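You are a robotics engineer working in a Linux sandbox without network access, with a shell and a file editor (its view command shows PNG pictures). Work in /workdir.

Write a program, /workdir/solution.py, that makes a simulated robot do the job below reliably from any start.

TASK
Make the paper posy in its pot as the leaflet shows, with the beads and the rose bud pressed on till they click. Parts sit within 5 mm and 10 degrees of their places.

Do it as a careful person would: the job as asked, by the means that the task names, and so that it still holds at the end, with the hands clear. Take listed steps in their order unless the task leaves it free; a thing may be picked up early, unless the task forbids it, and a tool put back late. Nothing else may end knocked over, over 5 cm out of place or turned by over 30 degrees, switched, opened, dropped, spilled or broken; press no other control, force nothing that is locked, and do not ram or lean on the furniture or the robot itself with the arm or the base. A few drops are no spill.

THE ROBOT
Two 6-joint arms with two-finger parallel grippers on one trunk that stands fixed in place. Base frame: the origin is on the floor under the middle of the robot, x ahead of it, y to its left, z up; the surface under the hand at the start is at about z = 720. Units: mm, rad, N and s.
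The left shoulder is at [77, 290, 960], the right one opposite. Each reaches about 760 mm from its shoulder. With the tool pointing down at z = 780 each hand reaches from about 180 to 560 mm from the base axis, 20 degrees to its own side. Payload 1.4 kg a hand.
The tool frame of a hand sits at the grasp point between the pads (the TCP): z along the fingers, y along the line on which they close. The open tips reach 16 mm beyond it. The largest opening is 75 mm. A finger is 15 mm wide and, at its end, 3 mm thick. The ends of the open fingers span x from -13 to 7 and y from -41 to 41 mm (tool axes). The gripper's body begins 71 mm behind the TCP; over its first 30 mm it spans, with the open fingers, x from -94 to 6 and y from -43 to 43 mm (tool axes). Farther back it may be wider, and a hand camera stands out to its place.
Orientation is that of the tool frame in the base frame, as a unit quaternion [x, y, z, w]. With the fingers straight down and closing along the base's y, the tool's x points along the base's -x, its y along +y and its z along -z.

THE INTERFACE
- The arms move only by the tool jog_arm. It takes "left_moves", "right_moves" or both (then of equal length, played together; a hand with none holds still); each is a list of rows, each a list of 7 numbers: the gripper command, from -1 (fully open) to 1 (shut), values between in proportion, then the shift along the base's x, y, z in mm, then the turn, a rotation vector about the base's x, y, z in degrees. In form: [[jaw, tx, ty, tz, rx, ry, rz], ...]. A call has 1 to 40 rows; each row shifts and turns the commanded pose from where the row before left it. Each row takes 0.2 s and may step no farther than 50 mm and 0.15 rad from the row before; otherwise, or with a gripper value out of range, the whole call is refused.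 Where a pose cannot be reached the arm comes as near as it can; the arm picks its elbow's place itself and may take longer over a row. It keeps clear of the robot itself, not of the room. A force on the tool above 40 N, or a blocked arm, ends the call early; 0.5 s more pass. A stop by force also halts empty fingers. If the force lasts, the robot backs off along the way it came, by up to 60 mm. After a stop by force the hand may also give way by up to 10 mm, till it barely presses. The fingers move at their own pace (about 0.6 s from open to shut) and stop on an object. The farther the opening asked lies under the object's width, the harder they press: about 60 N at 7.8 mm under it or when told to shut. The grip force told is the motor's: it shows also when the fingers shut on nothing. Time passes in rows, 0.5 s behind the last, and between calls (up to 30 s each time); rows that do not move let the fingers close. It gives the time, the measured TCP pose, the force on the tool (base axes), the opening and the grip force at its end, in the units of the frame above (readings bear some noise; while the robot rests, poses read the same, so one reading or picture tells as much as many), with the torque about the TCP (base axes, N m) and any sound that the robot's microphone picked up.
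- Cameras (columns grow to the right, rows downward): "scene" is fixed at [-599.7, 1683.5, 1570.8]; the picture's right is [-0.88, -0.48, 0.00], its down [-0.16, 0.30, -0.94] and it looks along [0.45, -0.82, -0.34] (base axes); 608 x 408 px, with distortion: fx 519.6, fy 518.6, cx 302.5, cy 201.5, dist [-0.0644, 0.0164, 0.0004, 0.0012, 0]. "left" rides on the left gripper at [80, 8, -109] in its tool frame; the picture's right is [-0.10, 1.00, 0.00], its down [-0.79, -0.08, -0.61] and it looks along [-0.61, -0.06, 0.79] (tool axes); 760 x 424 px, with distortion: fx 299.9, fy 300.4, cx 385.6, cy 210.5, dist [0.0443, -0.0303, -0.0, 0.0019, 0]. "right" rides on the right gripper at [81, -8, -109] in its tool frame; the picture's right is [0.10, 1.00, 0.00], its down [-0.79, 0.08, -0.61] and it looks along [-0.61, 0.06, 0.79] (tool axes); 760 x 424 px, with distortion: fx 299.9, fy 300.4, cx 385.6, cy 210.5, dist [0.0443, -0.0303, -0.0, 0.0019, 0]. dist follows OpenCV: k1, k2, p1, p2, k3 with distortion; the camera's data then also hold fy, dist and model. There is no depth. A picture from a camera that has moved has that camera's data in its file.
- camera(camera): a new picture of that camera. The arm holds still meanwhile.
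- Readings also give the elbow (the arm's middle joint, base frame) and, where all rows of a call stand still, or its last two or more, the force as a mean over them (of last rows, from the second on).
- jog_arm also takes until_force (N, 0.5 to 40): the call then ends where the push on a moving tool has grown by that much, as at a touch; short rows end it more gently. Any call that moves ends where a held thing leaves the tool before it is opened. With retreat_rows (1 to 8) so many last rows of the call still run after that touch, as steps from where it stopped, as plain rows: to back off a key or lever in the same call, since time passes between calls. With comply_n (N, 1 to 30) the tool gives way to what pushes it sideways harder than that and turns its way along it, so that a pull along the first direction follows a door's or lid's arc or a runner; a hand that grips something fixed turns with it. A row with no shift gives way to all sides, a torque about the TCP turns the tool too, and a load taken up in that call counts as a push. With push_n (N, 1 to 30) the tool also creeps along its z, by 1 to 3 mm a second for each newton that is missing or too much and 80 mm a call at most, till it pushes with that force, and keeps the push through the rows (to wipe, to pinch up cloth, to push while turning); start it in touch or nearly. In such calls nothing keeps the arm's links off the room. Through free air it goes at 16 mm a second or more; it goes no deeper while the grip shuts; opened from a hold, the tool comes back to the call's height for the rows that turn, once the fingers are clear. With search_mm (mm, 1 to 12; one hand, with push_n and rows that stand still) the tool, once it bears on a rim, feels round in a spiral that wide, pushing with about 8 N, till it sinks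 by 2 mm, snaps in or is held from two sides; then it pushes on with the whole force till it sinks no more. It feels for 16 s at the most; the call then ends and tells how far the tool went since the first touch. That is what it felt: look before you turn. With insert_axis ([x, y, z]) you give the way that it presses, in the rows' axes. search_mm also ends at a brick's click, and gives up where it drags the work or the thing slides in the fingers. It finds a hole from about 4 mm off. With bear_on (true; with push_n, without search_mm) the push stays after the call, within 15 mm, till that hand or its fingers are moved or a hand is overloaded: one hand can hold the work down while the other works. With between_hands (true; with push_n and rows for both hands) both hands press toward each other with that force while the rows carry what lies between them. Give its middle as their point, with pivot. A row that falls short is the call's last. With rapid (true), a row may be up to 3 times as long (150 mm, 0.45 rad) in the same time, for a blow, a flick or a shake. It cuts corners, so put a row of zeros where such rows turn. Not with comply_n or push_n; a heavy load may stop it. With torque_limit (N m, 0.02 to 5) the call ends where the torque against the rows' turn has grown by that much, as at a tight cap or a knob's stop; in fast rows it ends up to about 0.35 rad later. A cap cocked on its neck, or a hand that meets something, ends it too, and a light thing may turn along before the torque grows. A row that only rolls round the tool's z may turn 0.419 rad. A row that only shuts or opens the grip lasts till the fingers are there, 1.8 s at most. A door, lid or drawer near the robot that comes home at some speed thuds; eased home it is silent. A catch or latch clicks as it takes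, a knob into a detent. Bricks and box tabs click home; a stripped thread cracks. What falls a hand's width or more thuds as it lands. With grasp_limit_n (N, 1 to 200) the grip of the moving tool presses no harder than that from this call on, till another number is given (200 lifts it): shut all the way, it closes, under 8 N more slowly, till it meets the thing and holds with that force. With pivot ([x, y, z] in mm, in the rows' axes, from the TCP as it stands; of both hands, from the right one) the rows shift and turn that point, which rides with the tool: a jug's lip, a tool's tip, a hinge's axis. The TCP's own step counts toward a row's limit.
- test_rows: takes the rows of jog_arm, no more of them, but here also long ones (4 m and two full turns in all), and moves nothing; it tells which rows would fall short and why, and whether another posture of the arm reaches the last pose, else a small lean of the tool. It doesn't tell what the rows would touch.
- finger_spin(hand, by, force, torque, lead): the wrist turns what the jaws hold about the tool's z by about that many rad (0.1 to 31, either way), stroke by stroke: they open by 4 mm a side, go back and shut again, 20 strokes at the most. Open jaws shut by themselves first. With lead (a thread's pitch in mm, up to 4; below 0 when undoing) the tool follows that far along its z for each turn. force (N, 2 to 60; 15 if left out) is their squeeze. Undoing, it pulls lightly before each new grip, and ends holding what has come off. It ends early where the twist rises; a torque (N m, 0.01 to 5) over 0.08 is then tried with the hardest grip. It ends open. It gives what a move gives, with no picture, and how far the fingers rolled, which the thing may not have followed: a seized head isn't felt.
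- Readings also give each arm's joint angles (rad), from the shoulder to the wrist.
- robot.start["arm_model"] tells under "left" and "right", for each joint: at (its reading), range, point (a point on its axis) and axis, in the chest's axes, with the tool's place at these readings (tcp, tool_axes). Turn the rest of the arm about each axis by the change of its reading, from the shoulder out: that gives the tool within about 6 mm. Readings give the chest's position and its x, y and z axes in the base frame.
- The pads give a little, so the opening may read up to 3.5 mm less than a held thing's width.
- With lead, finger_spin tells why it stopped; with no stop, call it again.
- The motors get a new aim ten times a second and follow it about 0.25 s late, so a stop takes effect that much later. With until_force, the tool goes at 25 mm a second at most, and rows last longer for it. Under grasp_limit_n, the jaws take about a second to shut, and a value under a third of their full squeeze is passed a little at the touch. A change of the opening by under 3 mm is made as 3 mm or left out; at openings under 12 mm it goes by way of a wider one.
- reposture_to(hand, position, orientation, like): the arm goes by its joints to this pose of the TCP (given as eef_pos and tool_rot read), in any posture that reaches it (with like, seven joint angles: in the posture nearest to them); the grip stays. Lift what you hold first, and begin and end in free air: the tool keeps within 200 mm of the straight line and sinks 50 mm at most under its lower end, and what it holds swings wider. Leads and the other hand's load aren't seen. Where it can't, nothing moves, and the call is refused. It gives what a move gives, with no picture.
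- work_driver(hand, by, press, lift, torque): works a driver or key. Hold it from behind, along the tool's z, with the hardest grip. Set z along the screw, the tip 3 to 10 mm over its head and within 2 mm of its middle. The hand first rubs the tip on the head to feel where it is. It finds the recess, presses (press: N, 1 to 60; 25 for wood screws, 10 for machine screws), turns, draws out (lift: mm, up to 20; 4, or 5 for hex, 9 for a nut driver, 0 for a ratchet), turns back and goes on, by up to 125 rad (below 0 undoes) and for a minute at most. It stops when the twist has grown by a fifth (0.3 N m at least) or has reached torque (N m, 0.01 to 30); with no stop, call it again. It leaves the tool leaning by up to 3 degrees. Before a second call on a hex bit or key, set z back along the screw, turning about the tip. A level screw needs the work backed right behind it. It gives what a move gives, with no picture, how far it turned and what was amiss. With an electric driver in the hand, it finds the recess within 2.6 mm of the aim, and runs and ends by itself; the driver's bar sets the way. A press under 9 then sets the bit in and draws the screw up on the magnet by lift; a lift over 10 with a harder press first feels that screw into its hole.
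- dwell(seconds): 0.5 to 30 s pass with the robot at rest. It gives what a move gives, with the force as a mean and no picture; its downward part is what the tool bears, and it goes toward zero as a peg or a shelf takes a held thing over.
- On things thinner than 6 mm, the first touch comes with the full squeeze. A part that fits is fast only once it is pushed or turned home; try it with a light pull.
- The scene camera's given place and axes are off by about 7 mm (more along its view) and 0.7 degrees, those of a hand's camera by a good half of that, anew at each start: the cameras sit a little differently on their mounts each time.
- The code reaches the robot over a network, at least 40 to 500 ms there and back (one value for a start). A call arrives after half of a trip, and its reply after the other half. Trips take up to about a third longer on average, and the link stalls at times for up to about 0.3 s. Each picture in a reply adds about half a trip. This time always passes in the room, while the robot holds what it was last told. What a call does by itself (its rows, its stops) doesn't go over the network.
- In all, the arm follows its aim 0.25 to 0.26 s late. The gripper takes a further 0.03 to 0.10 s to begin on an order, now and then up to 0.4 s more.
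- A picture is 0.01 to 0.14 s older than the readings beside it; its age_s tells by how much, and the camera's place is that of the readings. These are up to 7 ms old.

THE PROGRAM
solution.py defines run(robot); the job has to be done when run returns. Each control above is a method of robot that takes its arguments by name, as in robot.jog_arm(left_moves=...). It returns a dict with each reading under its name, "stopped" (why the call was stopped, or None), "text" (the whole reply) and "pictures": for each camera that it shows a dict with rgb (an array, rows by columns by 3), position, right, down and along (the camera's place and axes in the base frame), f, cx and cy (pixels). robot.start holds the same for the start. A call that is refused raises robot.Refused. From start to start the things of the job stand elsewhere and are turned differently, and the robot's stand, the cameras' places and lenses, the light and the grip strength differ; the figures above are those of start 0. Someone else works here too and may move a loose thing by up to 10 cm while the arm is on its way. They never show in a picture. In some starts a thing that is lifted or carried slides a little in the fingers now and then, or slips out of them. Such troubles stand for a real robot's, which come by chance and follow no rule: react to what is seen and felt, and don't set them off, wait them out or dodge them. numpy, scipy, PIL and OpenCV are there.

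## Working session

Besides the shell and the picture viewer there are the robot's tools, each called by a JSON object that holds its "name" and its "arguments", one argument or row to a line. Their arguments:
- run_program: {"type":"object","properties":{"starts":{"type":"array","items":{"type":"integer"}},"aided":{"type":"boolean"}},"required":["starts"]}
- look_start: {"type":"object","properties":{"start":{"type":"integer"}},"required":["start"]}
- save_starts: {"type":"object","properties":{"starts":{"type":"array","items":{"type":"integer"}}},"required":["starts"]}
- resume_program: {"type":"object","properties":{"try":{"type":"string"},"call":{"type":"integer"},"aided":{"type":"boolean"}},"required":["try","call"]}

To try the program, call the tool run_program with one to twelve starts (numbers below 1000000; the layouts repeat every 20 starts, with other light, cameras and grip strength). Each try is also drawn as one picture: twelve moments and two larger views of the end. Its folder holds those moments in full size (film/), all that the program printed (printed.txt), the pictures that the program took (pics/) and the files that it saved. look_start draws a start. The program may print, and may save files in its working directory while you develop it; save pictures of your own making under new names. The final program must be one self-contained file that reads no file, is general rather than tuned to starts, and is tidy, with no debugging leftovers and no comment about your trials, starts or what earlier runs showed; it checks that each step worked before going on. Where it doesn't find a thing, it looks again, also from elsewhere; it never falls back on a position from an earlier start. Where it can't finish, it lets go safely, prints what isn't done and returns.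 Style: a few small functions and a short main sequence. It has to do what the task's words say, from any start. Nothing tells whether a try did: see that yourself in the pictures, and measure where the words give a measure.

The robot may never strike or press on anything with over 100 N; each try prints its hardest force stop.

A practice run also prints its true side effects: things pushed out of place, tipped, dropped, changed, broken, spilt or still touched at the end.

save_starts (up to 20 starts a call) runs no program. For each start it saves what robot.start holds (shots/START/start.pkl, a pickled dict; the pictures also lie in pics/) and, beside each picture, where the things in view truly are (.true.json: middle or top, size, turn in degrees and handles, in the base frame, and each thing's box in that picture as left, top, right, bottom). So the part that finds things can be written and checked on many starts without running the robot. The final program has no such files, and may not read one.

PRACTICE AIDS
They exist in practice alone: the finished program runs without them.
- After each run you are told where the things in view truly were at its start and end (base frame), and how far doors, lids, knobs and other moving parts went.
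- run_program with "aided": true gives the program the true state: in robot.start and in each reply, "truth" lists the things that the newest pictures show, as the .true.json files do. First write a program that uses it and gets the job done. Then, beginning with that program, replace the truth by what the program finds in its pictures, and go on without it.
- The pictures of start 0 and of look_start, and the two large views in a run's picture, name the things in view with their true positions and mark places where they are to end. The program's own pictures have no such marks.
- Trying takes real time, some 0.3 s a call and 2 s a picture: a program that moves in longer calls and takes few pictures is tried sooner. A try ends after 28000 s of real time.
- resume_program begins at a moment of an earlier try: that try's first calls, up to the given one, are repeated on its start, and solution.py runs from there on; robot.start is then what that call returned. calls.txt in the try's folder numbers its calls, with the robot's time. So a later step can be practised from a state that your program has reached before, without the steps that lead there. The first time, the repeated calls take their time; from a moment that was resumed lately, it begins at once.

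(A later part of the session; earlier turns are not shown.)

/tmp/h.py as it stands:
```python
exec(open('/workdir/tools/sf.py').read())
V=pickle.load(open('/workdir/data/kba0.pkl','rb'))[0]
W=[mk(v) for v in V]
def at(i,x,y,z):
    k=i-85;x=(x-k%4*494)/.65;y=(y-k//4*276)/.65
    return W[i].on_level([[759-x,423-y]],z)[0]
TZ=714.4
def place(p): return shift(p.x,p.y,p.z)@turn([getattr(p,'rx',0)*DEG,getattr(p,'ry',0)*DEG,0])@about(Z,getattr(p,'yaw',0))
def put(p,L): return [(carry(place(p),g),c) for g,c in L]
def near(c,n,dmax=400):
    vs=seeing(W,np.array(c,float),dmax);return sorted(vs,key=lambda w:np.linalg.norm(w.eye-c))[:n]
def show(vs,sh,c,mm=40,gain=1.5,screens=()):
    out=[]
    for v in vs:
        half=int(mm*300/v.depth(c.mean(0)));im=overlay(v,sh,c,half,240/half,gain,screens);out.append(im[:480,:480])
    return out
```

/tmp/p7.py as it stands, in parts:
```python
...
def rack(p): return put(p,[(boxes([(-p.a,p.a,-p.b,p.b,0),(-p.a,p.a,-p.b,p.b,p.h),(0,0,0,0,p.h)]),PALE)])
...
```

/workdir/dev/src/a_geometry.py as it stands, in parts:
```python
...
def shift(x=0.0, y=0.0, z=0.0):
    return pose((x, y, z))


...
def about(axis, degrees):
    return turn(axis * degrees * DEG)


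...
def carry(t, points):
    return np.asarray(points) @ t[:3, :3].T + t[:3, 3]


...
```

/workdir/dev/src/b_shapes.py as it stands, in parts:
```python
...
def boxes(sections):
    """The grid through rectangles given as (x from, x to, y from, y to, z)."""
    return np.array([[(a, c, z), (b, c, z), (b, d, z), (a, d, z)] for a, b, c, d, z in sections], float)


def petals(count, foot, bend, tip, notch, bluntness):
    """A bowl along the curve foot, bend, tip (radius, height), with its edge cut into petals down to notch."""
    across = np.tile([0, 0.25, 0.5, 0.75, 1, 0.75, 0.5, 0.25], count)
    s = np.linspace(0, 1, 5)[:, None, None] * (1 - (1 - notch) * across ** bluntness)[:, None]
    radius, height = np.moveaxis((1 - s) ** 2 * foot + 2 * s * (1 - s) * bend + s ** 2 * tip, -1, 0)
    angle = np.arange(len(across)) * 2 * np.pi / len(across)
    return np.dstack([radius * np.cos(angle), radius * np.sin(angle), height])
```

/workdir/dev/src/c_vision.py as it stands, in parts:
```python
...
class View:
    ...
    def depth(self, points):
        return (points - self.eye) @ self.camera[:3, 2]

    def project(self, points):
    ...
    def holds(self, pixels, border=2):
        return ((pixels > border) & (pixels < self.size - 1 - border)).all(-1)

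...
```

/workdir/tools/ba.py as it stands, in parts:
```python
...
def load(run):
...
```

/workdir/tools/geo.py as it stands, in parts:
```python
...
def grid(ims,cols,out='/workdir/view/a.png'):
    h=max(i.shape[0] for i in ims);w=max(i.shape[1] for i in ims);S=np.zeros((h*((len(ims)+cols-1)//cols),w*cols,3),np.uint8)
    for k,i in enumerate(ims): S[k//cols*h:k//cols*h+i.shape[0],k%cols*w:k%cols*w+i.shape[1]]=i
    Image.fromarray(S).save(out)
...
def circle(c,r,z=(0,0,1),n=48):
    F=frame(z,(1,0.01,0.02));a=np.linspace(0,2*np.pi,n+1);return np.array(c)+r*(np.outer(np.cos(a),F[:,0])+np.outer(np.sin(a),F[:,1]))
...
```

View /workdir/view/a.png

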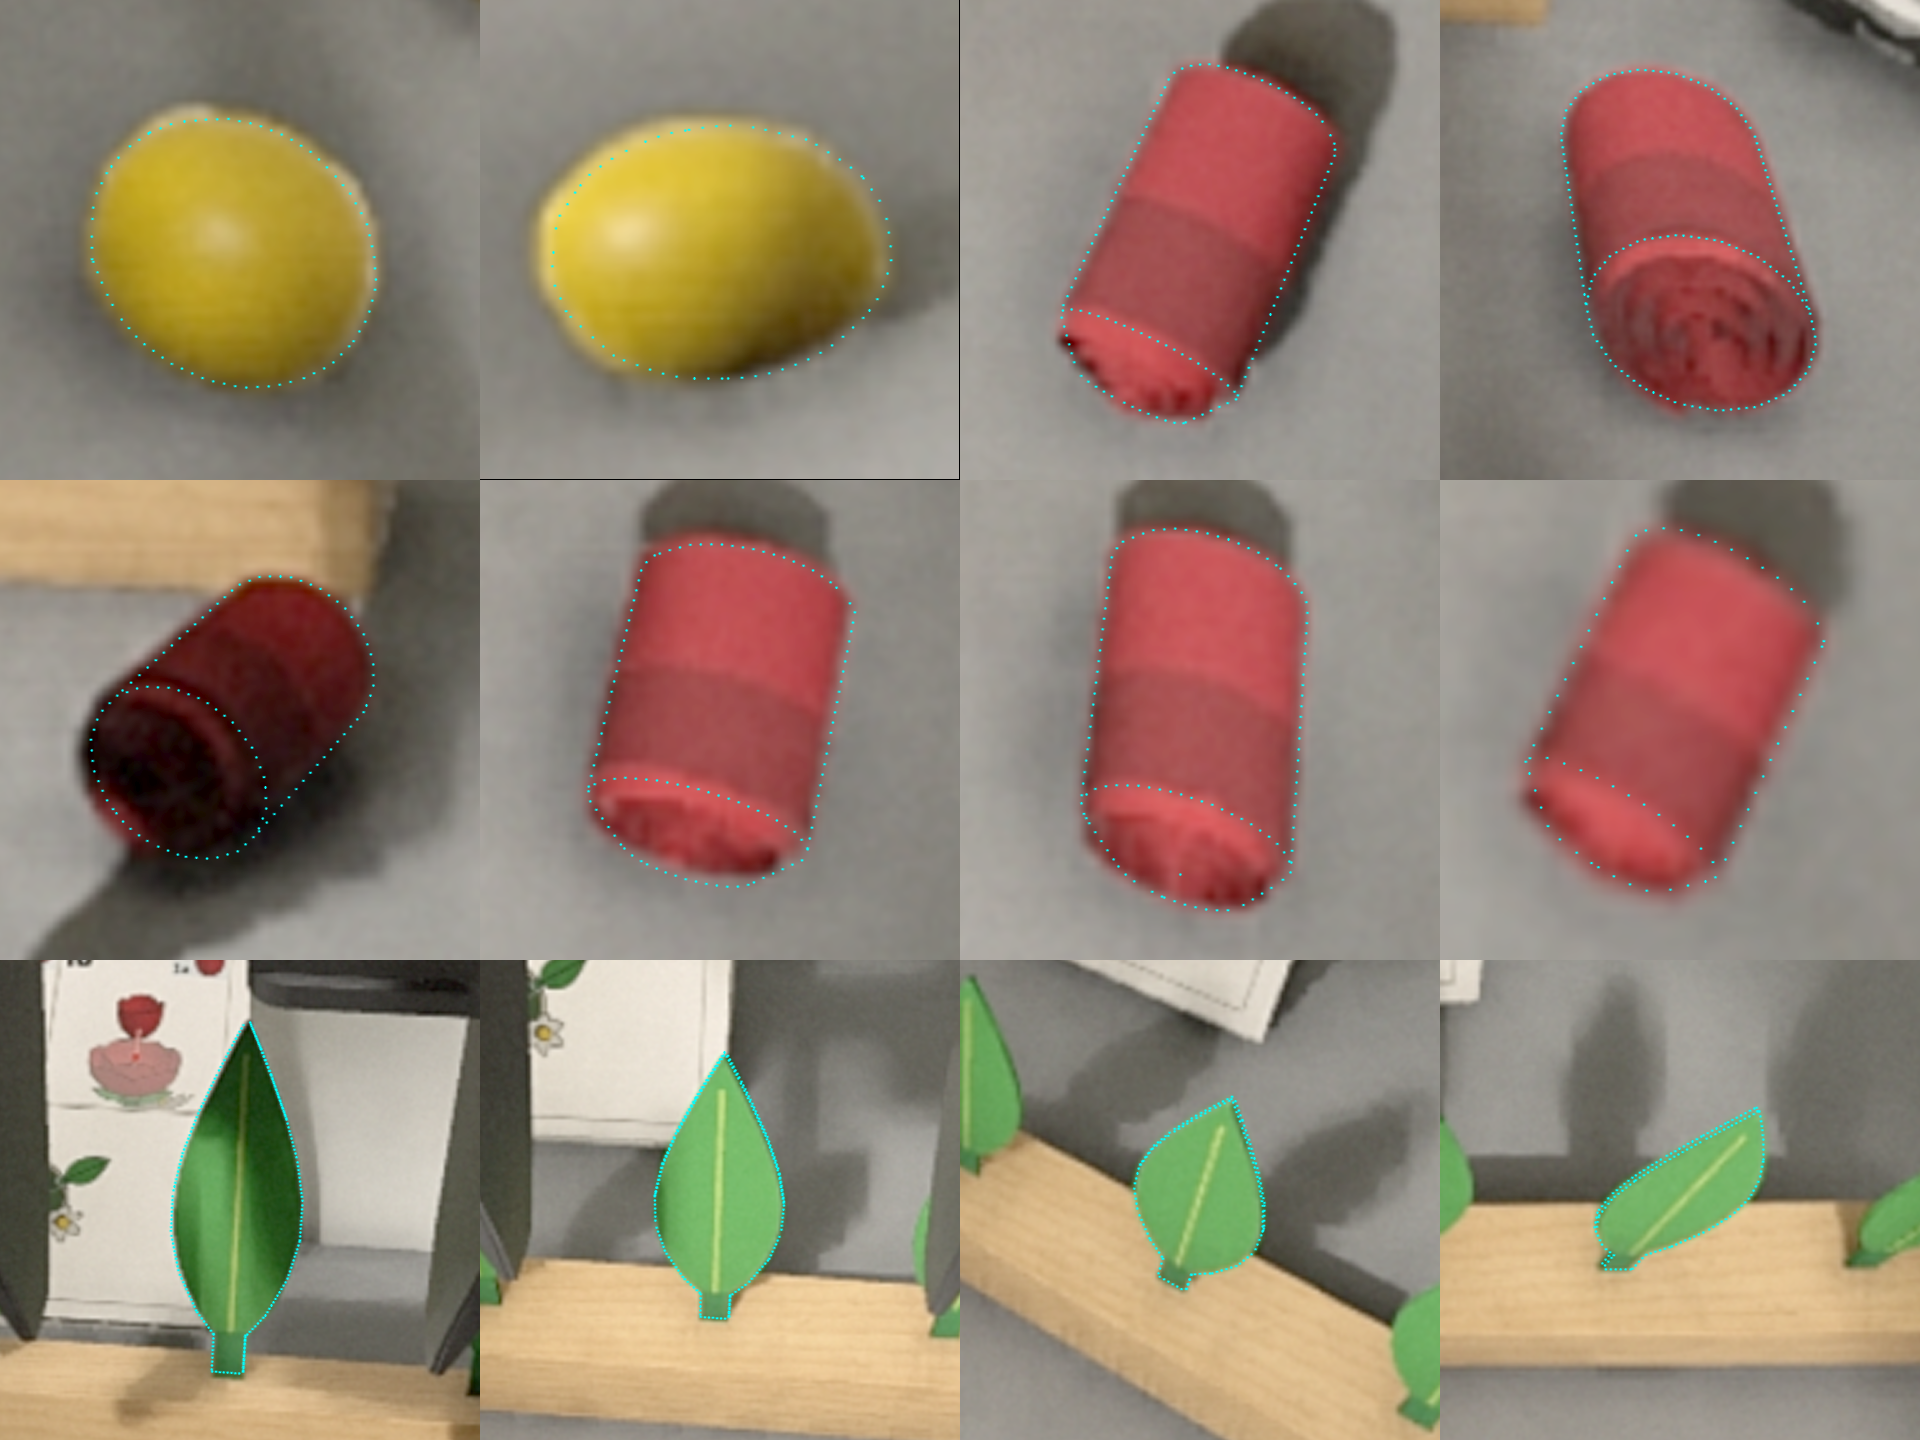

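```bash
cd /workdir
cat dev/e3.py tools/fric.py; python3 - <<'E'
import pickle,numpy as np
L=pickle.load(open('/workdir/runs/007_start0/log.pkl','rb'))
r=L[5];print({k:v for k,v in r.items() if k not in('pictures','truth')})
E
python3 - <<'E'
import json,numpy as np
for s in range(20):
    th={}
    for c in ['scene','left','right']:
        for t in json.load(open(f'/workdir/shots/{s}/pics/000_{c}.true.json'))['things']: th[(t['name'],tuple(t['centre']))]=t
    out=[]
    for (n,c),t in th.items():
        r=min(np.hypot(c[0]-60,c[1]-300),np.hypot(c[0]-60,c[1]+300))
        if r>560 or n=='posy pot': out.append(f"{n.split()[0]}({c[0]:.0f},{c[1]:.0f})r{r:.0f}")
    print(s,[c[:2] for n,c in th if n=='long stem'],sorted([c[:2] for n,c in th if n=='paper leaf'])[:1],*out)
E
```

```text
def run(robot):
    keep(robot.start)
    np.set_printoptions(precision=1,suppress=True,linewidth=200)
    A=Arm(robot,'right');h='right'
    def show(tag,r):
        R=Rot.from_quat(r[h+'_tool_rot']).as_matrix()
        print(tag,r['t'],np.array(r[h+'_eef_pos'])-p0,np.degrees(Rot.from_matrix(R@R0.T).as_rotvec()),(np.delete(r[h+'_joint angles'],2)-q0)*1e3)
    p0=np.array([450,-200,900.]);R0=ori(15,20)
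    r=A.go(p0,R0);q0=ik(h,A.p,A.R)
    show('start',r)
    for i in range(4): show('zero',robot.jog_arm(right_moves=[[-1,0,0,0,0,0,0]]))
    for i in range(2): show('zero5',robot.jog_arm(right_moves=[[-1,0,0,0,0,0,0]]*5))
    for i in range(8): show('y+.5',robot.jog_arm(right_moves=[[-1,0,0.5,0,0,0,0]]))
    for i in range(8): show('y-.5',robot.jog_arm(right_moves=[[-1,0,-0.5,0,0,0,0]]))
    for i in range(8): show('z-1',robot.jog_arm(right_moves=[[-1,0,0,-1,0,0,0]]+[[-1,0,0,0,0,0,0]]*2))
    for i in range(6): show('x+.1',robot.jog_arm(right_moves=[[-1,0.1,0,0,0,0,0]]))
    for i in range(6): show('x+1',robot.jog_arm(right_moves=[[-1,1,0,0,0,0,0]]))
    for i in range(4): show('lz',robot.jog_arm(left_moves=[[-1,0,0,1,0,0,0]]))
import sys;sys.path.insert(0,'/workdir/tools')
from fitm import *
for run in sys.argv[1:]:
  L=pickle.load(open(f'/workdir/runs/{run}/log.pkl','rb'))
  for h in ['right','left']:
    prev=None;D=[]
    for r in L:
        if 'cmd' in r and r['cmd'][0]==h:
            p,R=r['cmd'][1:];qc=ik(h,p,R);q=ik(h,r[h+'_eef_pos'],Rot.from_quat(r[h+'_tool_rot']).as_matrix())
            if prev is not None and h+'_mean force' in r:
                w=Rot.from_matrix(R@prev[1].T).as_rotvec()
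                dq=qc-ik(h,p-(p-prev[0])*0.1,Rot.from_rotvec(-w*0.1).as_matrix()@R)
                D.append(np.r_[(qc-q)*1000,dq,grav(h,q)])
            prev=(p,R)
    D=np.array(D);print(run,h)
    for j in range(6):
        ok=abs(D[:,6+j])>0.002
        A=np.c_[np.sign(D[:,6+j]),D[:,12+j],np.ones(len(D))][ok];x=np.linalg.lstsq(A,D[ok,j],rcond=None)[0]
        print(' ',j,ok.sum(),'dead,grav,const mrad',x,'res',np.std(A@x-D[ok,j]).round(2))
{'stopped': None, 'text': "t: 11.4\nleft_eef_pos: [309.1, 125.4, 987.8]\nleft_tool_rot: [0.001, 1.0, -0.003, 0.001]\nleft_force: [-0.4, -0.5, 0.2]\nleft_torque: [0.01, 0.0, -0.02]\nleft_width: 75.0\nleft_grip_force: 0.0\nleft_joint angles: [0.534, 0.262, 0.0, 1.497, 1.377, 1.566, 0.532]\nleft_elbow: [136.0, 255.0, 1215.1]\nright_eef_pos: [442.9, -199.2, 893.3]\nright_tool_rot: [-0.13, 0.979, 0.018, 0.159]\nright_force: [0.8, -0.8, 2.1]\nright_torque: [-0.03, 0.09, 0.07]\nright_width: 75.0\nright_grip_force: 0.1\nright_joint angles: [0.26, 0.386, 0.0, 1.705, 0.73, 1.576, -0.003]\nright_elbow: [175.0, -269.1, 1205.2]\nright joints allow a turn about the tool's z of: [2.094, -2.094]\nchest position: [-0.0, 0.1, 960.0]\nchest axes: [[1.0, 0.0, 0.0], [0.0, 1.0, 0.0], [0.0, 0.0, 1.0]]", 't': 11.4, 'left_eef_pos': [309.1, 125.4, 987.8], 'left_tool_rot': [0.001, 1.0, -0.003, 0.001], 'left_force': [-0.4, -0.5, 0.2], 'left_torque': [0.01, 0.0, -0.02], 'left_width': 75.0, 'left_grip_force': 0.0, 'left_joint angles': [0.534, 0.262, 0.0, 1.497, 1.377, 1.566, 0.532], 'left_elbow': [136.0, 255.0, 1215.1], 'right_eef_pos': [442.9, -199.2, 893.3], 'right_tool_rot': [-0.13, 0.979, 0.018, 0.159], 'right_force': [0.8, -0.8, 2.1], 'right_torque': [-0.03, 0.09, 0.07], 'right_width': 75.0, 'right_grip_force': 0.1, 'right_joint angles': [0.26, 0.386, 0.0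, 1.705, 0.73, 1.576, -0.003], 'right_elbow': [175.0, -269.1, 1205.2], "right joints allow a turn about the tool's z of": [2.094, -2.094], 'chest position': [-0.0, 0.1, 960.0], 'chest axes': [[1.0, 0.0, 0.0], [0.0, 1.0, 0.0], [0.0, 0.0, 1.0]], 'cmd': ('right', array([ 442.02745166, -198.6597457 ,  891.66408432]), array([[-0.91916318, -0.25579761,  0.29951067],
       [-0.24554925,  0.96670267,  0.07205221],
       [-0.30796854, -0.00731688, -0.9513684 ]]))}
0 [(490.0, 2.0)] [(489.0, -389.0)] posy(518,-77)r509 rose(613,180)r566
1 [(490.0, 2.0)] [(489.0, -389.0)] posy(503,-161)r464
2 [(540.0, -48.0)] [(539.0, -439.0)] posy(536,-174)r492 short(540,2)r565 middle(725,94)r696 small(691,-455)r650
3 [(490.0, -48.0)] [(489.0, -439.0)] posy(503,-136)r472
4 [(540.0, -48.0)] [(539.0, -439.0)] posy(552,-202)r502 star(659,-436)r614 short(540,2)r565 rose(694,116)r660
5 [(540.0, -48.0)] [(539.0, -439.0)] posy(424,-341)r366 short(540,2)r565 rose(748,97)r717 small(670,-490)r639
6 [(490.0, -48.0)] [(489.0, -439.0)] posy(521,-175)r478
7 [(490.0, 52.0)] [(489.0, -339.0)] posy(496,-80)r488
8 [(490.0, 52.0)] [(489.0, -339.0)] posy(503,-96)r488
9 [(540.0, -48.0)] [(539.0, -439.0)] posy(641,-493)r612 short(540,2)r565 middle(591,-15)r603
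10 [(490.0, 2.0)] [(489.0, -389.0)] posy(635,-415)r586
11 [(540.0, 52.0)] [(539.0, -339.0)] posy(554,-94)r535
12 [(490.0, 52.0)] [(489.0, -339.0)] posy(493,-44)r503 star(665,-361)r608
13 [(490.0, -48.0)] [(489.0, -439.0)] posy(479,-183)r435 star(635,-474)r601
14 [(540.0, 2.0)] [(539.0, -389.0)] posy(558,-113)r532 long(540,2)r565 rose(660,147)r619
15 [(490.0, 52.0)] [(489.0, -339.0)] posy(510,-45)r517 rose(623,211)r570
16 [(540.0, -48.0)] [(539.0, -439.0)] posy(528,-204)r478 star(625,-443)r583 short(540,2)r565
17 [(540.0, 102.0)] [(539.0, -289.0)] posy(559,-60)r554 star(630,-351)r572 rose(625,259)r566
18 [(540.0, 2.0)] [(539.0, -389.0)] posy(573,-106)r548 star(635,-434)r590 long(540,2)r565
19 [(540.0, -48.0)] [(539.0, -439.0)] posy(553,-181)r507 short(540,2)r565 large(630,132)r594 small(597,-33)r600
```

```bash
cd /workdir; cut -c1-110 runs/007_start0/printed.txt | head -60; python3 tools/fric.py 006_start0 006_start1 2>&1 | cut -c1-90
```

```text
right [ 450. -200.  900.] err [ 0.8 -2.1  3.5] [-0.3 -0.5 -0.1] F [-0.1, 0.1, 1.3] w 75.0  
start [-2.2 -8.2 -1.7  3.1  7.5 -2.5]
dwell [-2.2 -8.1 -1.5  2.7  7.5 -2.5]
dwell [-2.4 -8.2 -1.3  2.7  7.4 -2.8]
dwell [-2.4 -8.5 -0.5  2.1  7.7 -0.8]
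3 [-3.4 -2.9  3.7  4.2  4.1 -0.8] [4.7, 2.0, 1.0]
6 [ 1.2 -1.3  7.4  3.2  6.8  1.3] [3.0, 1.4, 0.0]
9 [ 3.4  5.   8.2 10.3  7.9  3.6] [1.5, -0.4, -0.6]
12 [ 9.4  5.9 15.   6.9  8.6  5.7] [0.8, -0.8, 2.1]
15 [ 8.7 11.6 17.1  9.4 10.1 11.1] [0.0, -0.6, 0.7]
18 [14.3 13.7 16.  16.5 12.4 14.3] [0.4, -0.8, -0.1]
21 [18.4 13.7 22.2 16.8 16.1 13.9] [0.4, -0.5, 0.5]
24 [20.7 15.1 23.5 18.6 19.1 22.1] [0.0, -0.5, 0.9]
21 [19.1 15.5 22.7 20.6 16.4 20.9] [-1.6, 0.3, 1.3]
18 [15.2 15.6 18.8 24.6 15.9 21.3] [-1.6, -1.1, -2.6]
15 [14.5 17.5 14.8 24.3 13.1 14.7] [0.3, 0.8, -0.5]
12 [15.1 14.7 16.7 17.  14.3 14.8] [0.9, 1.2, -0.1]
9 [ 9.9 14.5 10.4 17.4 11.9 12. ] [-1.5, -0.4, -1.2]
6 [ 7.9 10.4  9.3  6.4 10.7  5.8] [5.9, 2.2, -0.4]
3 [2.3 6.6 7.  3.6 4.3 3.1] [2.2, 0.6, -0.1]
0 [0.1 5.8 2.5 4.9 4.4 2.9] [0.5, 0.1, 1.2]
-3 [-2.6  3.1 -5.8  1.   0.8 -1.8] [6.1, 1.7, 1.0]
-6 [-3.6 -1.2 -6.9  0.6  1.1 -2.8] [1.4, 0.9, -1.0]
-9 [-7.2 -2.9 -7.3 -1.9 -4.  -7.7] [4.9, 2.0, -0.4]
-12 [ -9.6  -5.  -16.9  -4.8  -6.9  -7.8] [7.0, 2.8, 1.4]
-15 [-11.4 -10.5 -15.7  -8.9  -8.7  -9.5] [0.8, 0.8, -0.8]
-18 [-15.3 -10.8 -19.7  -6.8 -14.6 -16.2] [3.7, 1.1, 0.2]
-15 [-13.  -12.2 -18.1 -11.  -11.5 -14.8] [2.3, 1.5, 0.7]
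-12 [-12.2  -9.6 -16.6 -10.9 -11.9 -15.7] [1.8, 0.7, 0.9]
-9 [-10.1 -12.1  -9.3 -11.6 -11.9 -15.6] [1.8, -0.1, 0.6]
-6 [ -8.9 -10.1  -9.3  -9.4  -8.8  -8.8] [-1.7, -0.6, -0.9]
-3 [ -6.6 -10.8  -4.2  -7.7  -6.6  -6.9] [1.1, -0.2, 0.5]
0 [-4.  -8.8  5.1 -6.7 -5.4 -6.3] [2.2, -0.3, 1.5]
3 [-1.  -3.9  3.3  1.2  1.5  2. ] [-1.1, 0.1, -0.9]
6 [3.7 0.3 5.5 2.9 3.4 2.4] [-0.7, -0.6, 1.3]
dither
[-0.5  2.2  3.3 -4.3  1.5 -2.1]
[ 1.3  2.5 -4.8  4.8  2.5 -1.6]
[-0.4  1.8  2.9 -4.6  4.5 -2.1]
[-1.9 -0.1  1.1 -3.6 -3.1 -2.3]
[-0.5 -3.9  5.2  0.1  0.1  1. ]
[ 1.2 -1.3  2.6 -1.3  2.5 -1.6]
slow one-sided
[-0.3 -4.3 -1.7  2.6  0.1  0.9]
[-2.2 -7.7  0.8 -4.6 -1.2 -3.8]
[-3.9 -6.6 -1.1 -4.3 -1.1 -4.2]
[ -1.2 -10.7   9.8 -10.5  -3.2  -5.8]
[-5.3 -5.6 -1.2 -5.7 -4.  -4.2]
[ -2.2  -7.3  -1.1   0.3  -2.3 -10. ]
[ 0.5  8.1  2.7  3.5  1.3 -0.8]
[-0.3  5.8  0.8  3.1  0.9  0.9]
[-1.4  6.6  0.2  6.6 -0.9 -3.4]
[ 1.   7.5  0.8  5.3  4.4 -0.8]
[2.8 6.1 5.7 6.9 5.4 5.6]
[-0.3  5.1  1.6  2.7  1.4  1.3]
006_start0 right
  0 38 dead,grav,const mrad [ 2.77  0.   -3.68] res 2.72
  1 37 dead,grav,const mrad [  4.58   0.65 -11.43] res 4.51
  2 44 dead,grav,const mrad [ 5.07 -9.47 54.95] res 5.03
  3 35 dead,grav,const mrad [ 3.51  7.97 -4.45] res 4.86
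  4 26 dead,grav,const mrad [ 4.48  6.62 -2.01] res 2.59
  5 38 dead,grav,const mrad [ 4.62 61.96 -2.82] res 3.17
006_start0 left
  0 26 dead,grav,const mrad [2.74 0.   0.04] res 2.1
  1 27 dead,grav,const mrad [ 6.88  0.75 -6.67] res 4.55
  2 32 dead,grav,const mrad [  5.     5.72 -35.52] res 7.11
  3 21 dead,grav,const mrad [5.98 4.56 3.11] res 5.25
  4 16 dead,grav,const mrad [4.94 2.01 1.6 ] res 2.94
  5 25 dead,grav,const mrad [  3.96 -90.51  -2.41] res 2.37
006_start1 right
  0 38 dead,grav,const mrad [ 4.33  0.   -5.03] res 2.45
  1 37 dead,grav,const mrad [  5.05   0.88 -14.56] res 4.98
  2 44 dead,grav,const mrad [ 5.96 -6.01 37.57] res 7.36
  3 35 dead,grav,const mrad [ 5.18  7.57 -5.08] res 6.17
  4 26 dead,grav,const mrad [ 4.98 15.13 -2.77] res 4.63
  5 38 dead,grav,const mrad [   5.53 -123.84   -2.26] res 3.02
006_start1 left
  0 26 dead,grav,const mrad [2.53 0.   0.3 ] res 1.45
  1 27 dead,grav,const mrad [ 7.21 -0.36 -0.19] res 3.5
  2 32 dead,grav,const mrad [ 6.51 -1.84  9.12] res 5.74
  3 21 dead,grav,const mrad [ 4.88 -2.74  0.88] res 4.86
  4 16 dead,grav,const mrad [4.97 2.31 1.47] res 2.56
  5 25 dead,grav,const mrad [   3.43 -223.04   -2.78] res 2.9
```

```bash
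cd /workdir; cut -c1-130 runs/008_start3/printed.txt | head -60; cat runs/008_start3/calls.txt | head -8; python3 - <<'E'
import json
for t in json.load(open('/workdir/shots/0/pics/000_right.true.json')).items(): print(str(t)[:900])
E
```

```text
right [ 450. -200.  900.] err [-1.2  1.5  1.8] [ 0.2 -0.2 -0. ] F [-1.2, -1.2, 0.0] w 75.0  
start 2.5 [-1.2  1.5  1.8] [ 0.2 -0.2 -0. ] [ 4.4 -5.8  2.   2.3  0.   5.6]
zero 3.6 [-1.2  1.6  1.8] [ 0.2 -0.2 -0. ] [ 4.4 -5.8  2.   2.3  0.   5.6]
zero 4.7 [-1.2  1.5  1.8] [ 0.2 -0.2 -0. ] [ 4.4 -5.8  2.   2.3  0.   5.6]
zero 5.8 [-1.2  1.5  1.8] [ 0.2 -0.2 -0. ] [ 4.4 -5.8  2.   2.3  0.   5.6]
zero 6.8 [-1.2  1.5  1.8] [ 0.1 -0.1 -0.1] [ 4.4 -5.8  2.   2.3  0.   5.6]
zero5 8.7 [-1.2  1.5  1.7] [ 0.1 -0.1 -0.1] [ 4.4 -5.8  2.   2.3  0.   5.6]
zero5 10.6 [-1.2  1.4  1.7] [ 0.1 -0.1 -0.1] [ 4.4 -5.8  2.   2.3  0.   5.6]
y+.5 11.7 [-1.2  1.6  1.7] [ 0.1 -0.1 -0.1] [ 4.4 -5.8  2.   2.3  0.   5.6]
y+.5 12.8 [-1.1  2.2  0.4] [ 0.   0.  -0.1] [ 6.4 -2.8 -0.   2.3  0.   5.6]
y+.5 13.8 [-1.1  2.3  0.5] [0.  0.  0.1] [ 6.4 -2.8 -0.   2.3  0.   5.6]
y+.5 15.0 [-1.1  2.6  0.5] [0.  0.  0.1] [ 6.4 -2.8 -0.   2.3  0.   5.6]
y+.5 16.1 [-1.1  2.6  0.5] [0.  0.  0.1] [ 6.4 -2.8 -0.   2.3  0.   5.6]
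y+.5 17.2 [-1.   2.6  0.5] [0.  0.  0.1] [ 6.4 -2.8 -0.   2.3  0.   5.6]
y+.5 18.2 [-1.4  3.4  0.7] [0.  0.  0.1] [ 7.4 -2.8 -0.   2.3  0.   7.6]
y+.5 19.4 [-1.4  3.5  0.4] [0.  0.  0.1] [ 7.4 -0.8 -0.   2.3  0.   7.6]
y-.5 20.5 [-1.3  3.   0.3] [ 0.   0.1 -0.1] [ 7.4 -0.8 -0.   2.3  0.   7.6]
y-.5 21.5 [-1.2  3.   0.2] [ 0.   0.1 -0.1] [ 7.4 -0.8 -0.   2.3  0.   7.6]
y-.5 22.6 [-1.   2.7  0.3] [ 0.   0.1 -0.1] [ 6.4 -0.8 -0.   2.3  0.   7.6]
y-.5 23.7 [-0.9  2.3  0.4] [ 0.1  0.  -0.2] [ 6.4 -0.8 -0.   2.3  0.   7.6]
y-.5 24.8 [-0.9  2.2  0.3] [ 0.   0.2 -0.2] [ 4.4 -0.8 -0.   2.3  0.   7.6]
y-.5 25.9 [-0.8  1.7  0.4] [ 0.  0. -0.] [ 4.4 -0.8 -0.   2.3  0.   5.6]
y-.5 26.9 [-0.5  1.2  0.4] [ 0.  0. -0.] [ 2.4 -0.8 -1.   2.3  0.   3.6]
y-.5 28.0 [-0.5  0.7  0.4] [ 0.  0. -0.] [ 0.4 -0.8 -1.   2.3 -1.   3.6]
z-1 29.6 [0.2 0.2 0.5] [ 0.1 -0.1 -0.1] [ 0.4 -0.8 -1.   0.3 -1.   1.6]
z-1 31.0 [0.2 0.4 0.4] [ 0.1 -0.1 -0.1] [ 0.4 -0.8 -1.   0.3  0.   1.6]
z-1 32.5 [-0.3  1.  -1. ] [ 0.  0. -0.] [ 2.4  0.2  4.  -4.7  0.   3.6]
z-1 34.0 [-0.7  0.  -2.3] [ 0.  0. -0.] [ 0.4 -0.8 11.  -9.7 -1.   1.6]
z-1 35.5 [-0.2  0.4 -2.6] [ 0.2 -0.2 -0. ] [  0.4   0.2  13.  -14.7   0.    1.6]
z-1 37.0 [-0.7  0.4 -4. ] [ 0.2 -0.2 -0. ] [  0.4   0.2  16.  -18.7  -1.    1.6]
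z-1 38.4 [-0.6  0.1 -4.4] [ 0.1 -0.1 -0.1] [  0.4   0.2  16.  -20.7  -1.    1.6]
z-1 39.9 [-0.1  0.3 -5.1] [ 0.2 -0.2 -0. ] [  0.4   2.2  18.  -23.7  -1.    1.6]
x+.1 41.0 [-0.5 -0.2 -5.6] [ 0.1 -0.1 -0.1] [ -0.6   2.2  20.  -23.7  -1.    1.6]
x+.1 42.0 [-0.4 -0.2 -5.9] [ 0.1 -0.1 -0.1] [ -0.6   4.2  20.  -25.7  -1.    1.6]
x+.1 43.1 [-0.4 -0.2 -5.9] [ 0.1 -0.1 -0.1] [ -0.6   4.2  20.  -25.7  -1.    1.6]
x+.1 44.2 [-0.6  1.1 -6.9] [0.  0.1 0.1] [  2.4   6.2  20.  -25.7  -1.    1.6]
x+.1 45.3 [-0.5  0.2 -6.8] [ 0.  0. -0.] [  0.4   6.2  20.  -25.7  -1.    1.6]
x+.1 46.4 [-0.3  0.  -6.8] [ 0.  0. -0.] [ -0.6   6.2  20.  -25.7  -1.    1.6]
x+1 47.4 [ 0.   0.6 -8.2] [ 0.   0.3 -0.1] [  0.4  11.2  16.  -25.7  -1.    1.6]
x+1 48.5 [ 2.2  0.6 -7.7] [ 0.  0. -0.] [ -0.6  14.2   9.  -25.7  -1.    1.6]
x+1 49.7 [ 2.3  0.5 -8. ] [ 0.  0. -0.] [ -0.6  16.2   9.  -25.7  -1.    1.6]
x+1 50.8 [ 3.7  0.8 -7.2] [ 0.2 -0.1 -0. ] [ -0.6  20.2  -0.  -23.7  -1.    1.6]
x+1 52.0 [ 4.5  1.  -7.5] [ 0.2 -0.1 -0. ] [ -0.6  23.2  -1.  -23.7  -1.    1.6]
x+1 53.1 [ 5.4  1.2 -7.7] [ 0.2 -0.1 -0. ] [ -0.6  27.2  -5.  -23.7  -1.    1.6]
lz 54.2 [ 5.4  1.2 -7.6] [ 0.2 -0.1 -0. ] [ -0.6  25.2  -5.  -23.7  -1.    1.6]
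lz 55.4 [ 5.4  1.3 -7.6] [ 0.2 -0.1 -0. ] [ -0.6  27.2  -5.  -23.7  -1.    1.6]
lz 56.4 [ 5.5  1.2 -7.6] [ 0.2 -0.1 -0. ] [ -0.6  27.2  -5.  -23.7  -1.    1.6]
lz 57.5 [ 5.5  1.3 -7.6] [ 0.2 -0.1 -0. ] [ -0.6  27.2  -5.  -23.7  -1.    1.6]
1 2.5 s jog_arm
2 3.6 s jog_arm
3 4.7 s jog_arm
4 5.8 s jog_arm
5 6.8 s jog_arm
6 8.7 s jog_arm
7 10.6 s jog_arm
8 11.7 s jog_arm
('time_s', 0.0)
('things', [{'name': 'posy pot', 'centre': [518.0, -77.0, 763.0], 'size': [100.0, 100.0, 85.0], 'yaw': 86.0, 'tilt': 0, 'foot_top_z': [720.0, 805.0], 'box': [371, 196, 443, 274]}, {'name': 'paper leaf', 'centre': [489.0, -257.0, 782.0], 'size': [2.0, 32.0, 112.0], 'yaw': 0.0, 'tilt': 1, 'foot_top_z': [726.0, 838.0]}, {'name': 'paper leaf', 'centre': [489.0, -323.0, 782.0], 'size': [2.0, 32.0, 112.0], 'yaw': 0.0, 'tilt': 1, 'foot_top_z': [726.0, 838.0], 'box': [196, 198, 233, 247]}, {'name': 'paper leaf', 'centre': [489.0, -389.0, 782.0], 'size': [2.0, 32.0, 112.0], 'yaw': 0.0, 'tilt': 1, 'foot_top_z': [726.0, 838.0], 'box': [135, 196, 184, 243]}, {'name': 'short stem', 'centre': [490.0, 152.0, 770.0], 'size': [14.0, 14.0, 89.0], 'yaw': -90.0, 'tilt': 0, 'foot_top_z': [726.0, 815.0], 'box': [566, 220, 595, 257]}, {'name': 'star flower', 'centre': [358.0, -331.0, 728.0], 'size': [48.0, 43.
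```

```bash
cd /workdir; python3 - <<'E'
import pickle,numpy as np,cv2
from PIL import Image
rows=[]
for s in range(20):
    st=pickle.load(open(f'shots/{s}/start.pkl','rb'))
    ims=[]
    for h in('left','right'):
        p=st['pictures'][h]
        K=np.array([[p['f'],0,p['cx']],[0,p['fy'],p['cy']],[0,0,1]]);R=np.array([p['right'],p['down'],p['along']])
        im=p['rgb'][::-1,::-1]
        im=im[:, :520] if h=='left' else im[:,130:]
        ims.append(im)
    im=cv2.resize(np.hstack(ims),None,fx=.43,fy=.43,interpolation=cv2.INTER_AREA);cv2.putText(im,str(s),(3,15),0,.6,(255,0,255),2);rows.append(im)
Image.fromarray(np.vstack([np.hstack(rows[i:i+4]) for i in range(0,20,4)])).save('view/a.png')
E
```

```text
(no output)
```

View /workdir/view/a.png

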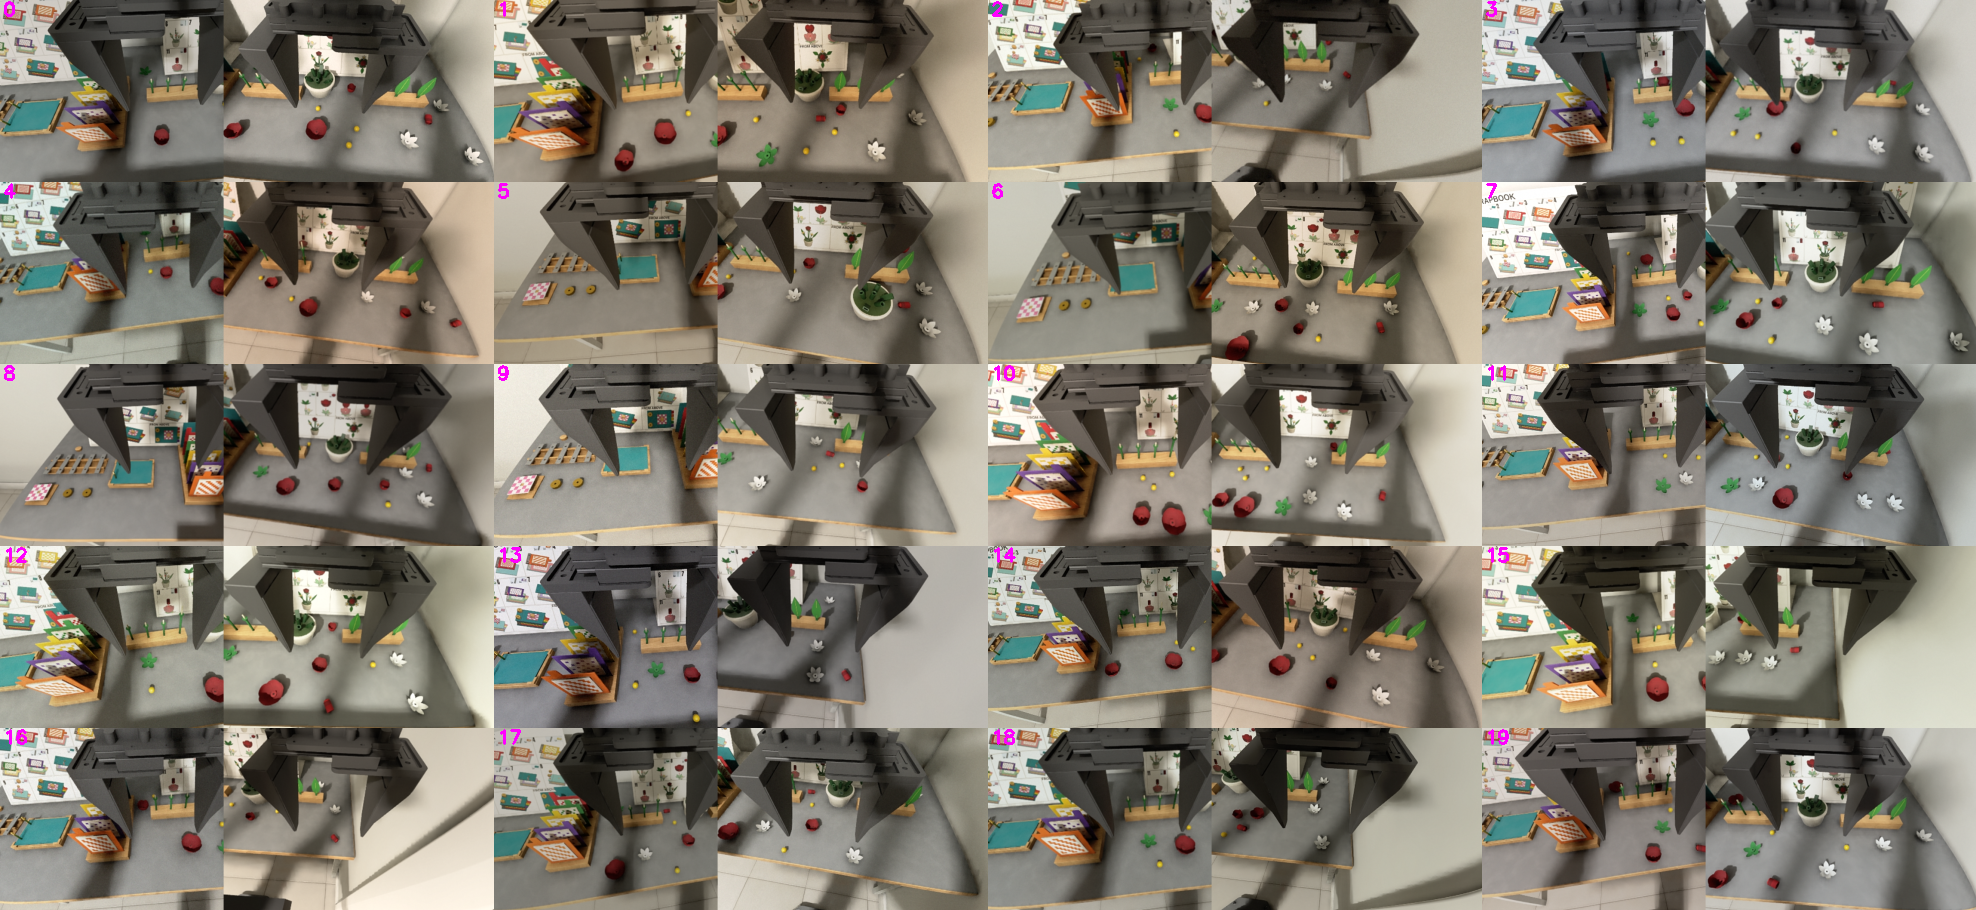

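```bash
cd /workdir; python3 - <<'E'
import pickle,numpy as np
for s in range(20):
    st=pickle.load(open(f'shots/{s}/start.pkl','rb'))
    print(s,st['left_eef_pos'],st['right_eef_pos'],np.round(st['right_tool_rot'],2),st['chest position'])
E
cat > /tmp/p8.py <<'E'
exec(open('/tmp/h.py').read())
Xs=pickle.load(open('/workdir/data/kba0.pkl','rb'))[1]
s=1.15;o=np.array([500,50.]);w,h=1400,700
u,t=np.meshgrid(o[1]+w/2-(np.arange(int(w*s))+.5)/s,o[0]+h/2-(np.arange(int(h*s))+.5)/s)
P=np.dstack([t,u,714.4-(t-515)*.0115]);acc=[]
for v in W[:80:3]:
    px=v.project(P);ok=v.holds(px)&(v.depth(P)>50);im=cv2.remap(v.raw,px.astype(np.float32),None,cv2.INTER_LINEAR).astype(np.float32)
    m=np.zeros(v.raw.shape[:2],np.uint8);[cv2.fillConvexPoly(m,np.int32(v.project(tr)),1) for tr in v.jaws];m=cv2.dilate(m,np.ones((31,31)));m[330:,130:640]=1
    ok&=cv2.remap(m,px.astype(np.float32),None,cv2.INTER_NEAREST)==0
    im[~ok]=np.nan;acc.append(im.astype(np.float16))
A=np.array(acc);im=np.nan_to_num(np.concatenate([np.nanmedian(A[:,i:i+100].astype(np.float32),0) for i in range(0,A.shape[1],100)])).astype(np.uint8).copy()
f=lambda x,y:(int((o[1]+w/2-y)*s),int((o[0]+h/2-x)*s))
for x,y,z in Xs: cv2.circle(im,f(x,y),1,tuple(int(c) for c in cv2.applyColorMap(np.uint8([[np.clip((z-715)/300*255,0,255)]]),cv2.COLORMAP_JET)[0,0][::-1]),-1)
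for y in range(-600,701,100): cv2.line(im,f(150,y),f(850,y),(0,255,255),1);cv2.putText(im,str(y),f(160,y),0,.5,(255,0,255),2)
for x in range(200,801,100): cv2.line(im,f(x,-650),f(x,750),(0,255,255),1);cv2.putText(im,str(x),f(x,745),0,.5,(255,0,255),2)
geo.grid([im],1)
for y0 in range(150,700,50):
    m=(Xs[:,1]>y0)&(Xs[:,1]<y0+50)
    print(y0,[(x0,int(np.percentile(Xs[m&(Xs[:,0]>x0)&(Xs[:,0]<x0+100),2],97)-715)) for x0 in range(300,800,100) if (m&(Xs[:,0]>x0)&(Xs[:,0]<x0+100)).sum()>3])
E
python3 /tmp/p8.py 2>&1 | grep -v Warn
```

```text
0 [309.1, 125.4, 987.8] [308.9, -124.1, 965.5] [-0.  1.  0.  0.] [-0.0, 0.1, 960.0]
1 [315.6, 106.0, 964.6] [332.2, -213.1, 964.8] [0. 1. 0. 0.] [-0.1, 0.0, 960.0]
2 [304.0, 137.9, 965.7] [255.5, -469.4, 964.7] [ 0.  1. -0. -0.] [-0.2, 0.1, 960.0]
3 [315.9, 110.0, 965.7] [295.8, -155.0, 1004.8] [-0.  1.  0.  0.] [-0.2, -0.1, 959.9]
4 [265.1, 68.3, 966.0] [293.9, -158.7, 1014.2] [0. 1. 0. 0.] [0.2, 0.1, 960.0]
5 [285.4, 425.5, 963.8] [344.3, -240.2, 965.4] [0. 1. 0. 0.] [0.0, -0.0, 960.1]
6 [287.0, 421.3, 962.3] [319.6, -231.2, 1014.1] [-0.  1.  0.  0.] [-0.1, 0.1, 960.0]
7 [273.2, 192.1, 1023.4] [318.6, -88.7, 964.5] [-0.    1.   -0.   -0.01] [0.0, 0.2, 960.1]
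8 [266.2, 455.3, 1008.3] [254.6, -100.2, 1014.8] [-0.  1. -0.  0.] [0.0, 0.1, 960.0]
9 [304.3, 390.7, 962.9] [307.5, -247.2, 965.7] [0. 1. 0. 0.] [-0.0, 0.2, 959.9]
10 [321.0, 94.1, 965.2] [300.7, -158.5, 1022.4] [-0.    1.    0.01  0.02] [0.0, 0.2, 959.9]
11 [284.6, 175.1, 1002.1] [307.7, -129.8, 990.9] [-0.  1. -0.  0.] [-0.1, 0.1, 960.1]
12 [312.3, 117.1, 965.9] [310.8, -119.8, 965.9] [-0.  1.  0.  0.] [0.3, 0.2, 960.1]
13 [317.8, 100.4, 965.8] [248.0, -479.4, 964.6] [ 0.    1.   -0.01  0.  ] [-0.1, 0.1, 960.0]
14 [261.3, 76.4, 1012.3] [312.0, -119.4, 964.8] [-0.  1. -0.  0.] [0.0, 0.1, 960.0]
15 [333.6, 210.1, 965.7] [289.6, -420.4, 963.3] [ 0.    1.   -0.01  0.  ] [0.0, -0.1, 960.0]
16 [322.3, 83.2, 966.6] [228.9, -502.3, 1013.4] [ 0.  1. -0.  0.] [-0.2, 0.2, 959.9]
17 [286.6, 168.8, 1014.8] [270.3, -37.7, 966.3] [-0.  1.  0.  0.] [0.2, 0.1, 960.1]
18 [313.7, 112.3, 965.6] [265.1, -457.3, 963.3] [ 0.  1. -0. -0.] [-0.0, 0.0, 960.2]
19 [267.4, 57.5, 966.1] [335.1, -203.4, 965.6] [ 0.    1.    0.   -0.01] [0.2, 0.2, 960.1]
150 [(300, 234), (400, 85), (500, 28)]
200 [(300, 25), (500, 35)]
250 [(500, 115)]
300 [(600, 185)]
350 [(600, 185), (700, 222)]
400 [(600, 192), (700, 206)]
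450 [(600, 192)]
500 [(600, 188)]
550 [(600, 189)]
600 [(600, 190)]
650 []
```

View /workdir/view/a.png

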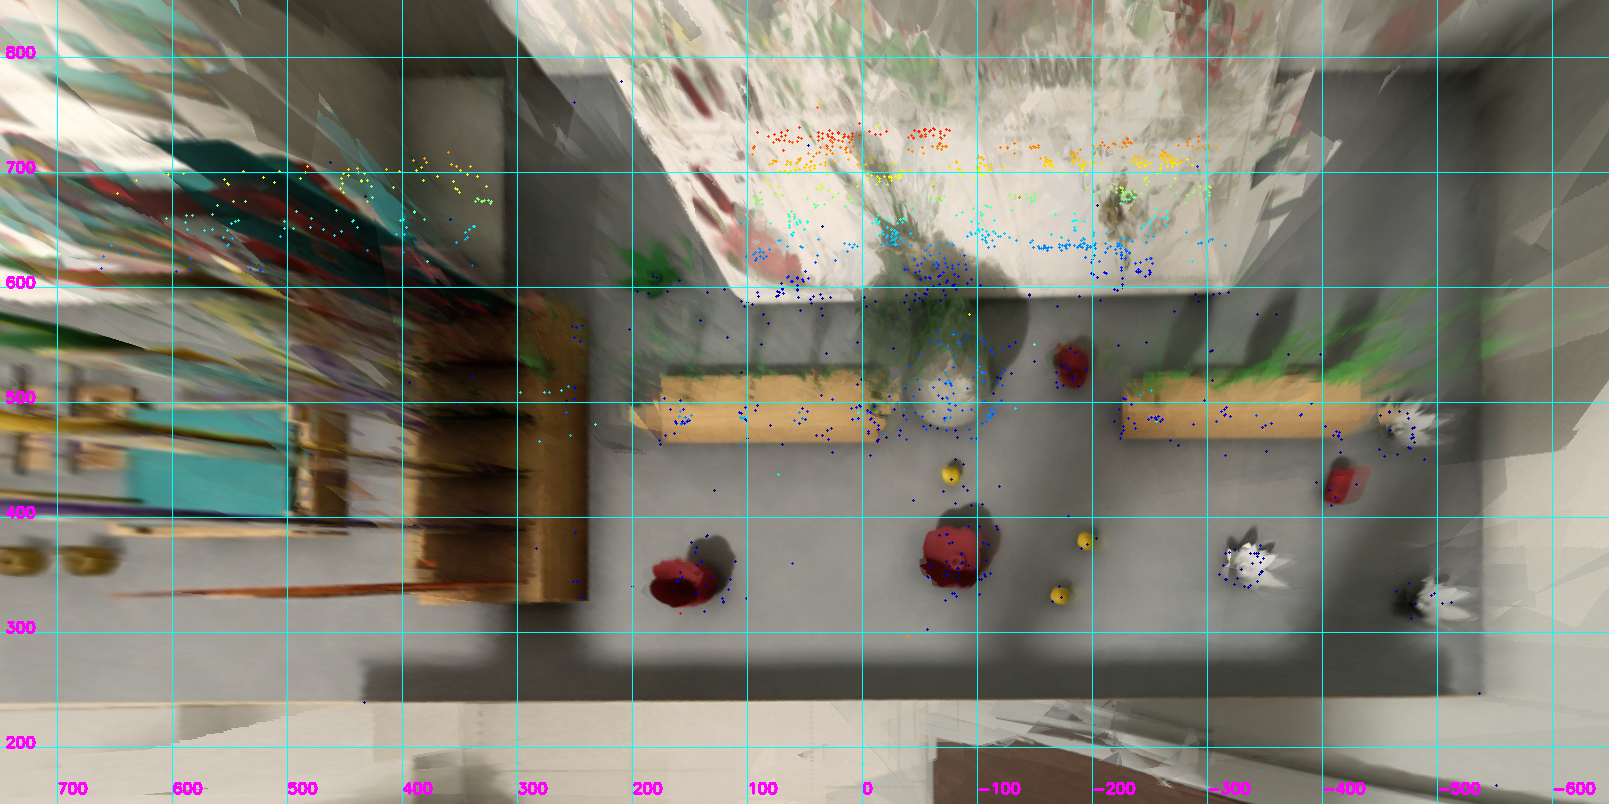

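```bash
cd /workdir; cat > /tmp/p9.py <<'E'
exec(open('/tmp/h.py').read())
T=shift(486,-120.6,714.8)@about(Y,.6)@about(Z,.24)
def box(a,b,c,d,e,f):
    g=boxes([(a,b,c,d,e),(a,b,c,d,f)]);return [np.r_[g[0],g[0][:1]],np.r_[g[1],g[1][:1]]]+[g[:,k] for k in range(4)]
L=box(-162,96,358,510,0,30)+box(-155,85,375,495,30,190)
lf=lambda y0,y1,x0:[np.array([(x0,y0,0),(x0,y1,0),(x0+152,y1,265),(x0+152,y0,265),(x0,y0,0)])]
L+=lf(-200,233,103)+lf(432,865,103)+[np.array([(-245,-420,300),(-245,-420,0),(299,-420,0),(299,-420,300),(299,-420,0),(299,900,0)])]
ims=[]
cand=[i for i,v in enumerate(V) if v['h']=='left']
print([(i,np.round(W[i].eye).tolist()) for i in cand][::4])
for i in (cand[2],cand[15],cand[30],cand[-4],5,22):
    v=W[i];im=cv2.resize(v.raw,None,fx=1.25,fy=1.25)
    for l in L:
        l=carry(T,np.concatenate([np.linspace(a,b,30) for a,b in zip(l[:-1],l[1:])]));p=v.project(l);ok=v.holds(p)&(v.depth(l)>20)
        for q in p[ok]: cv2.circle(im,tuple(np.int32(q*1.25)),1,(255,0,255),-1)
    ims.append(im[::-1,::-1])
geo.grid(ims,2)
E
python3 /tmp/p9.py
```

```text
[(48, [247.0, 66.0, 993.0]), (52, [447.0, 225.0, 1020.0]), (56, [255.0, 194.0, 994.0]), (60, [305.0, 176.0, 1061.0]), (64, [329.0, 192.0, 1034.0]), (68, [281.0, 157.0, 1006.0]), (72, [341.0, 187.0, 1064.0]), (76, [276.0, 180.0, 1032.0]), (95, [345.0, 97.0, 936.0]), (99, [345.0, 142.0, 883.0])]
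```

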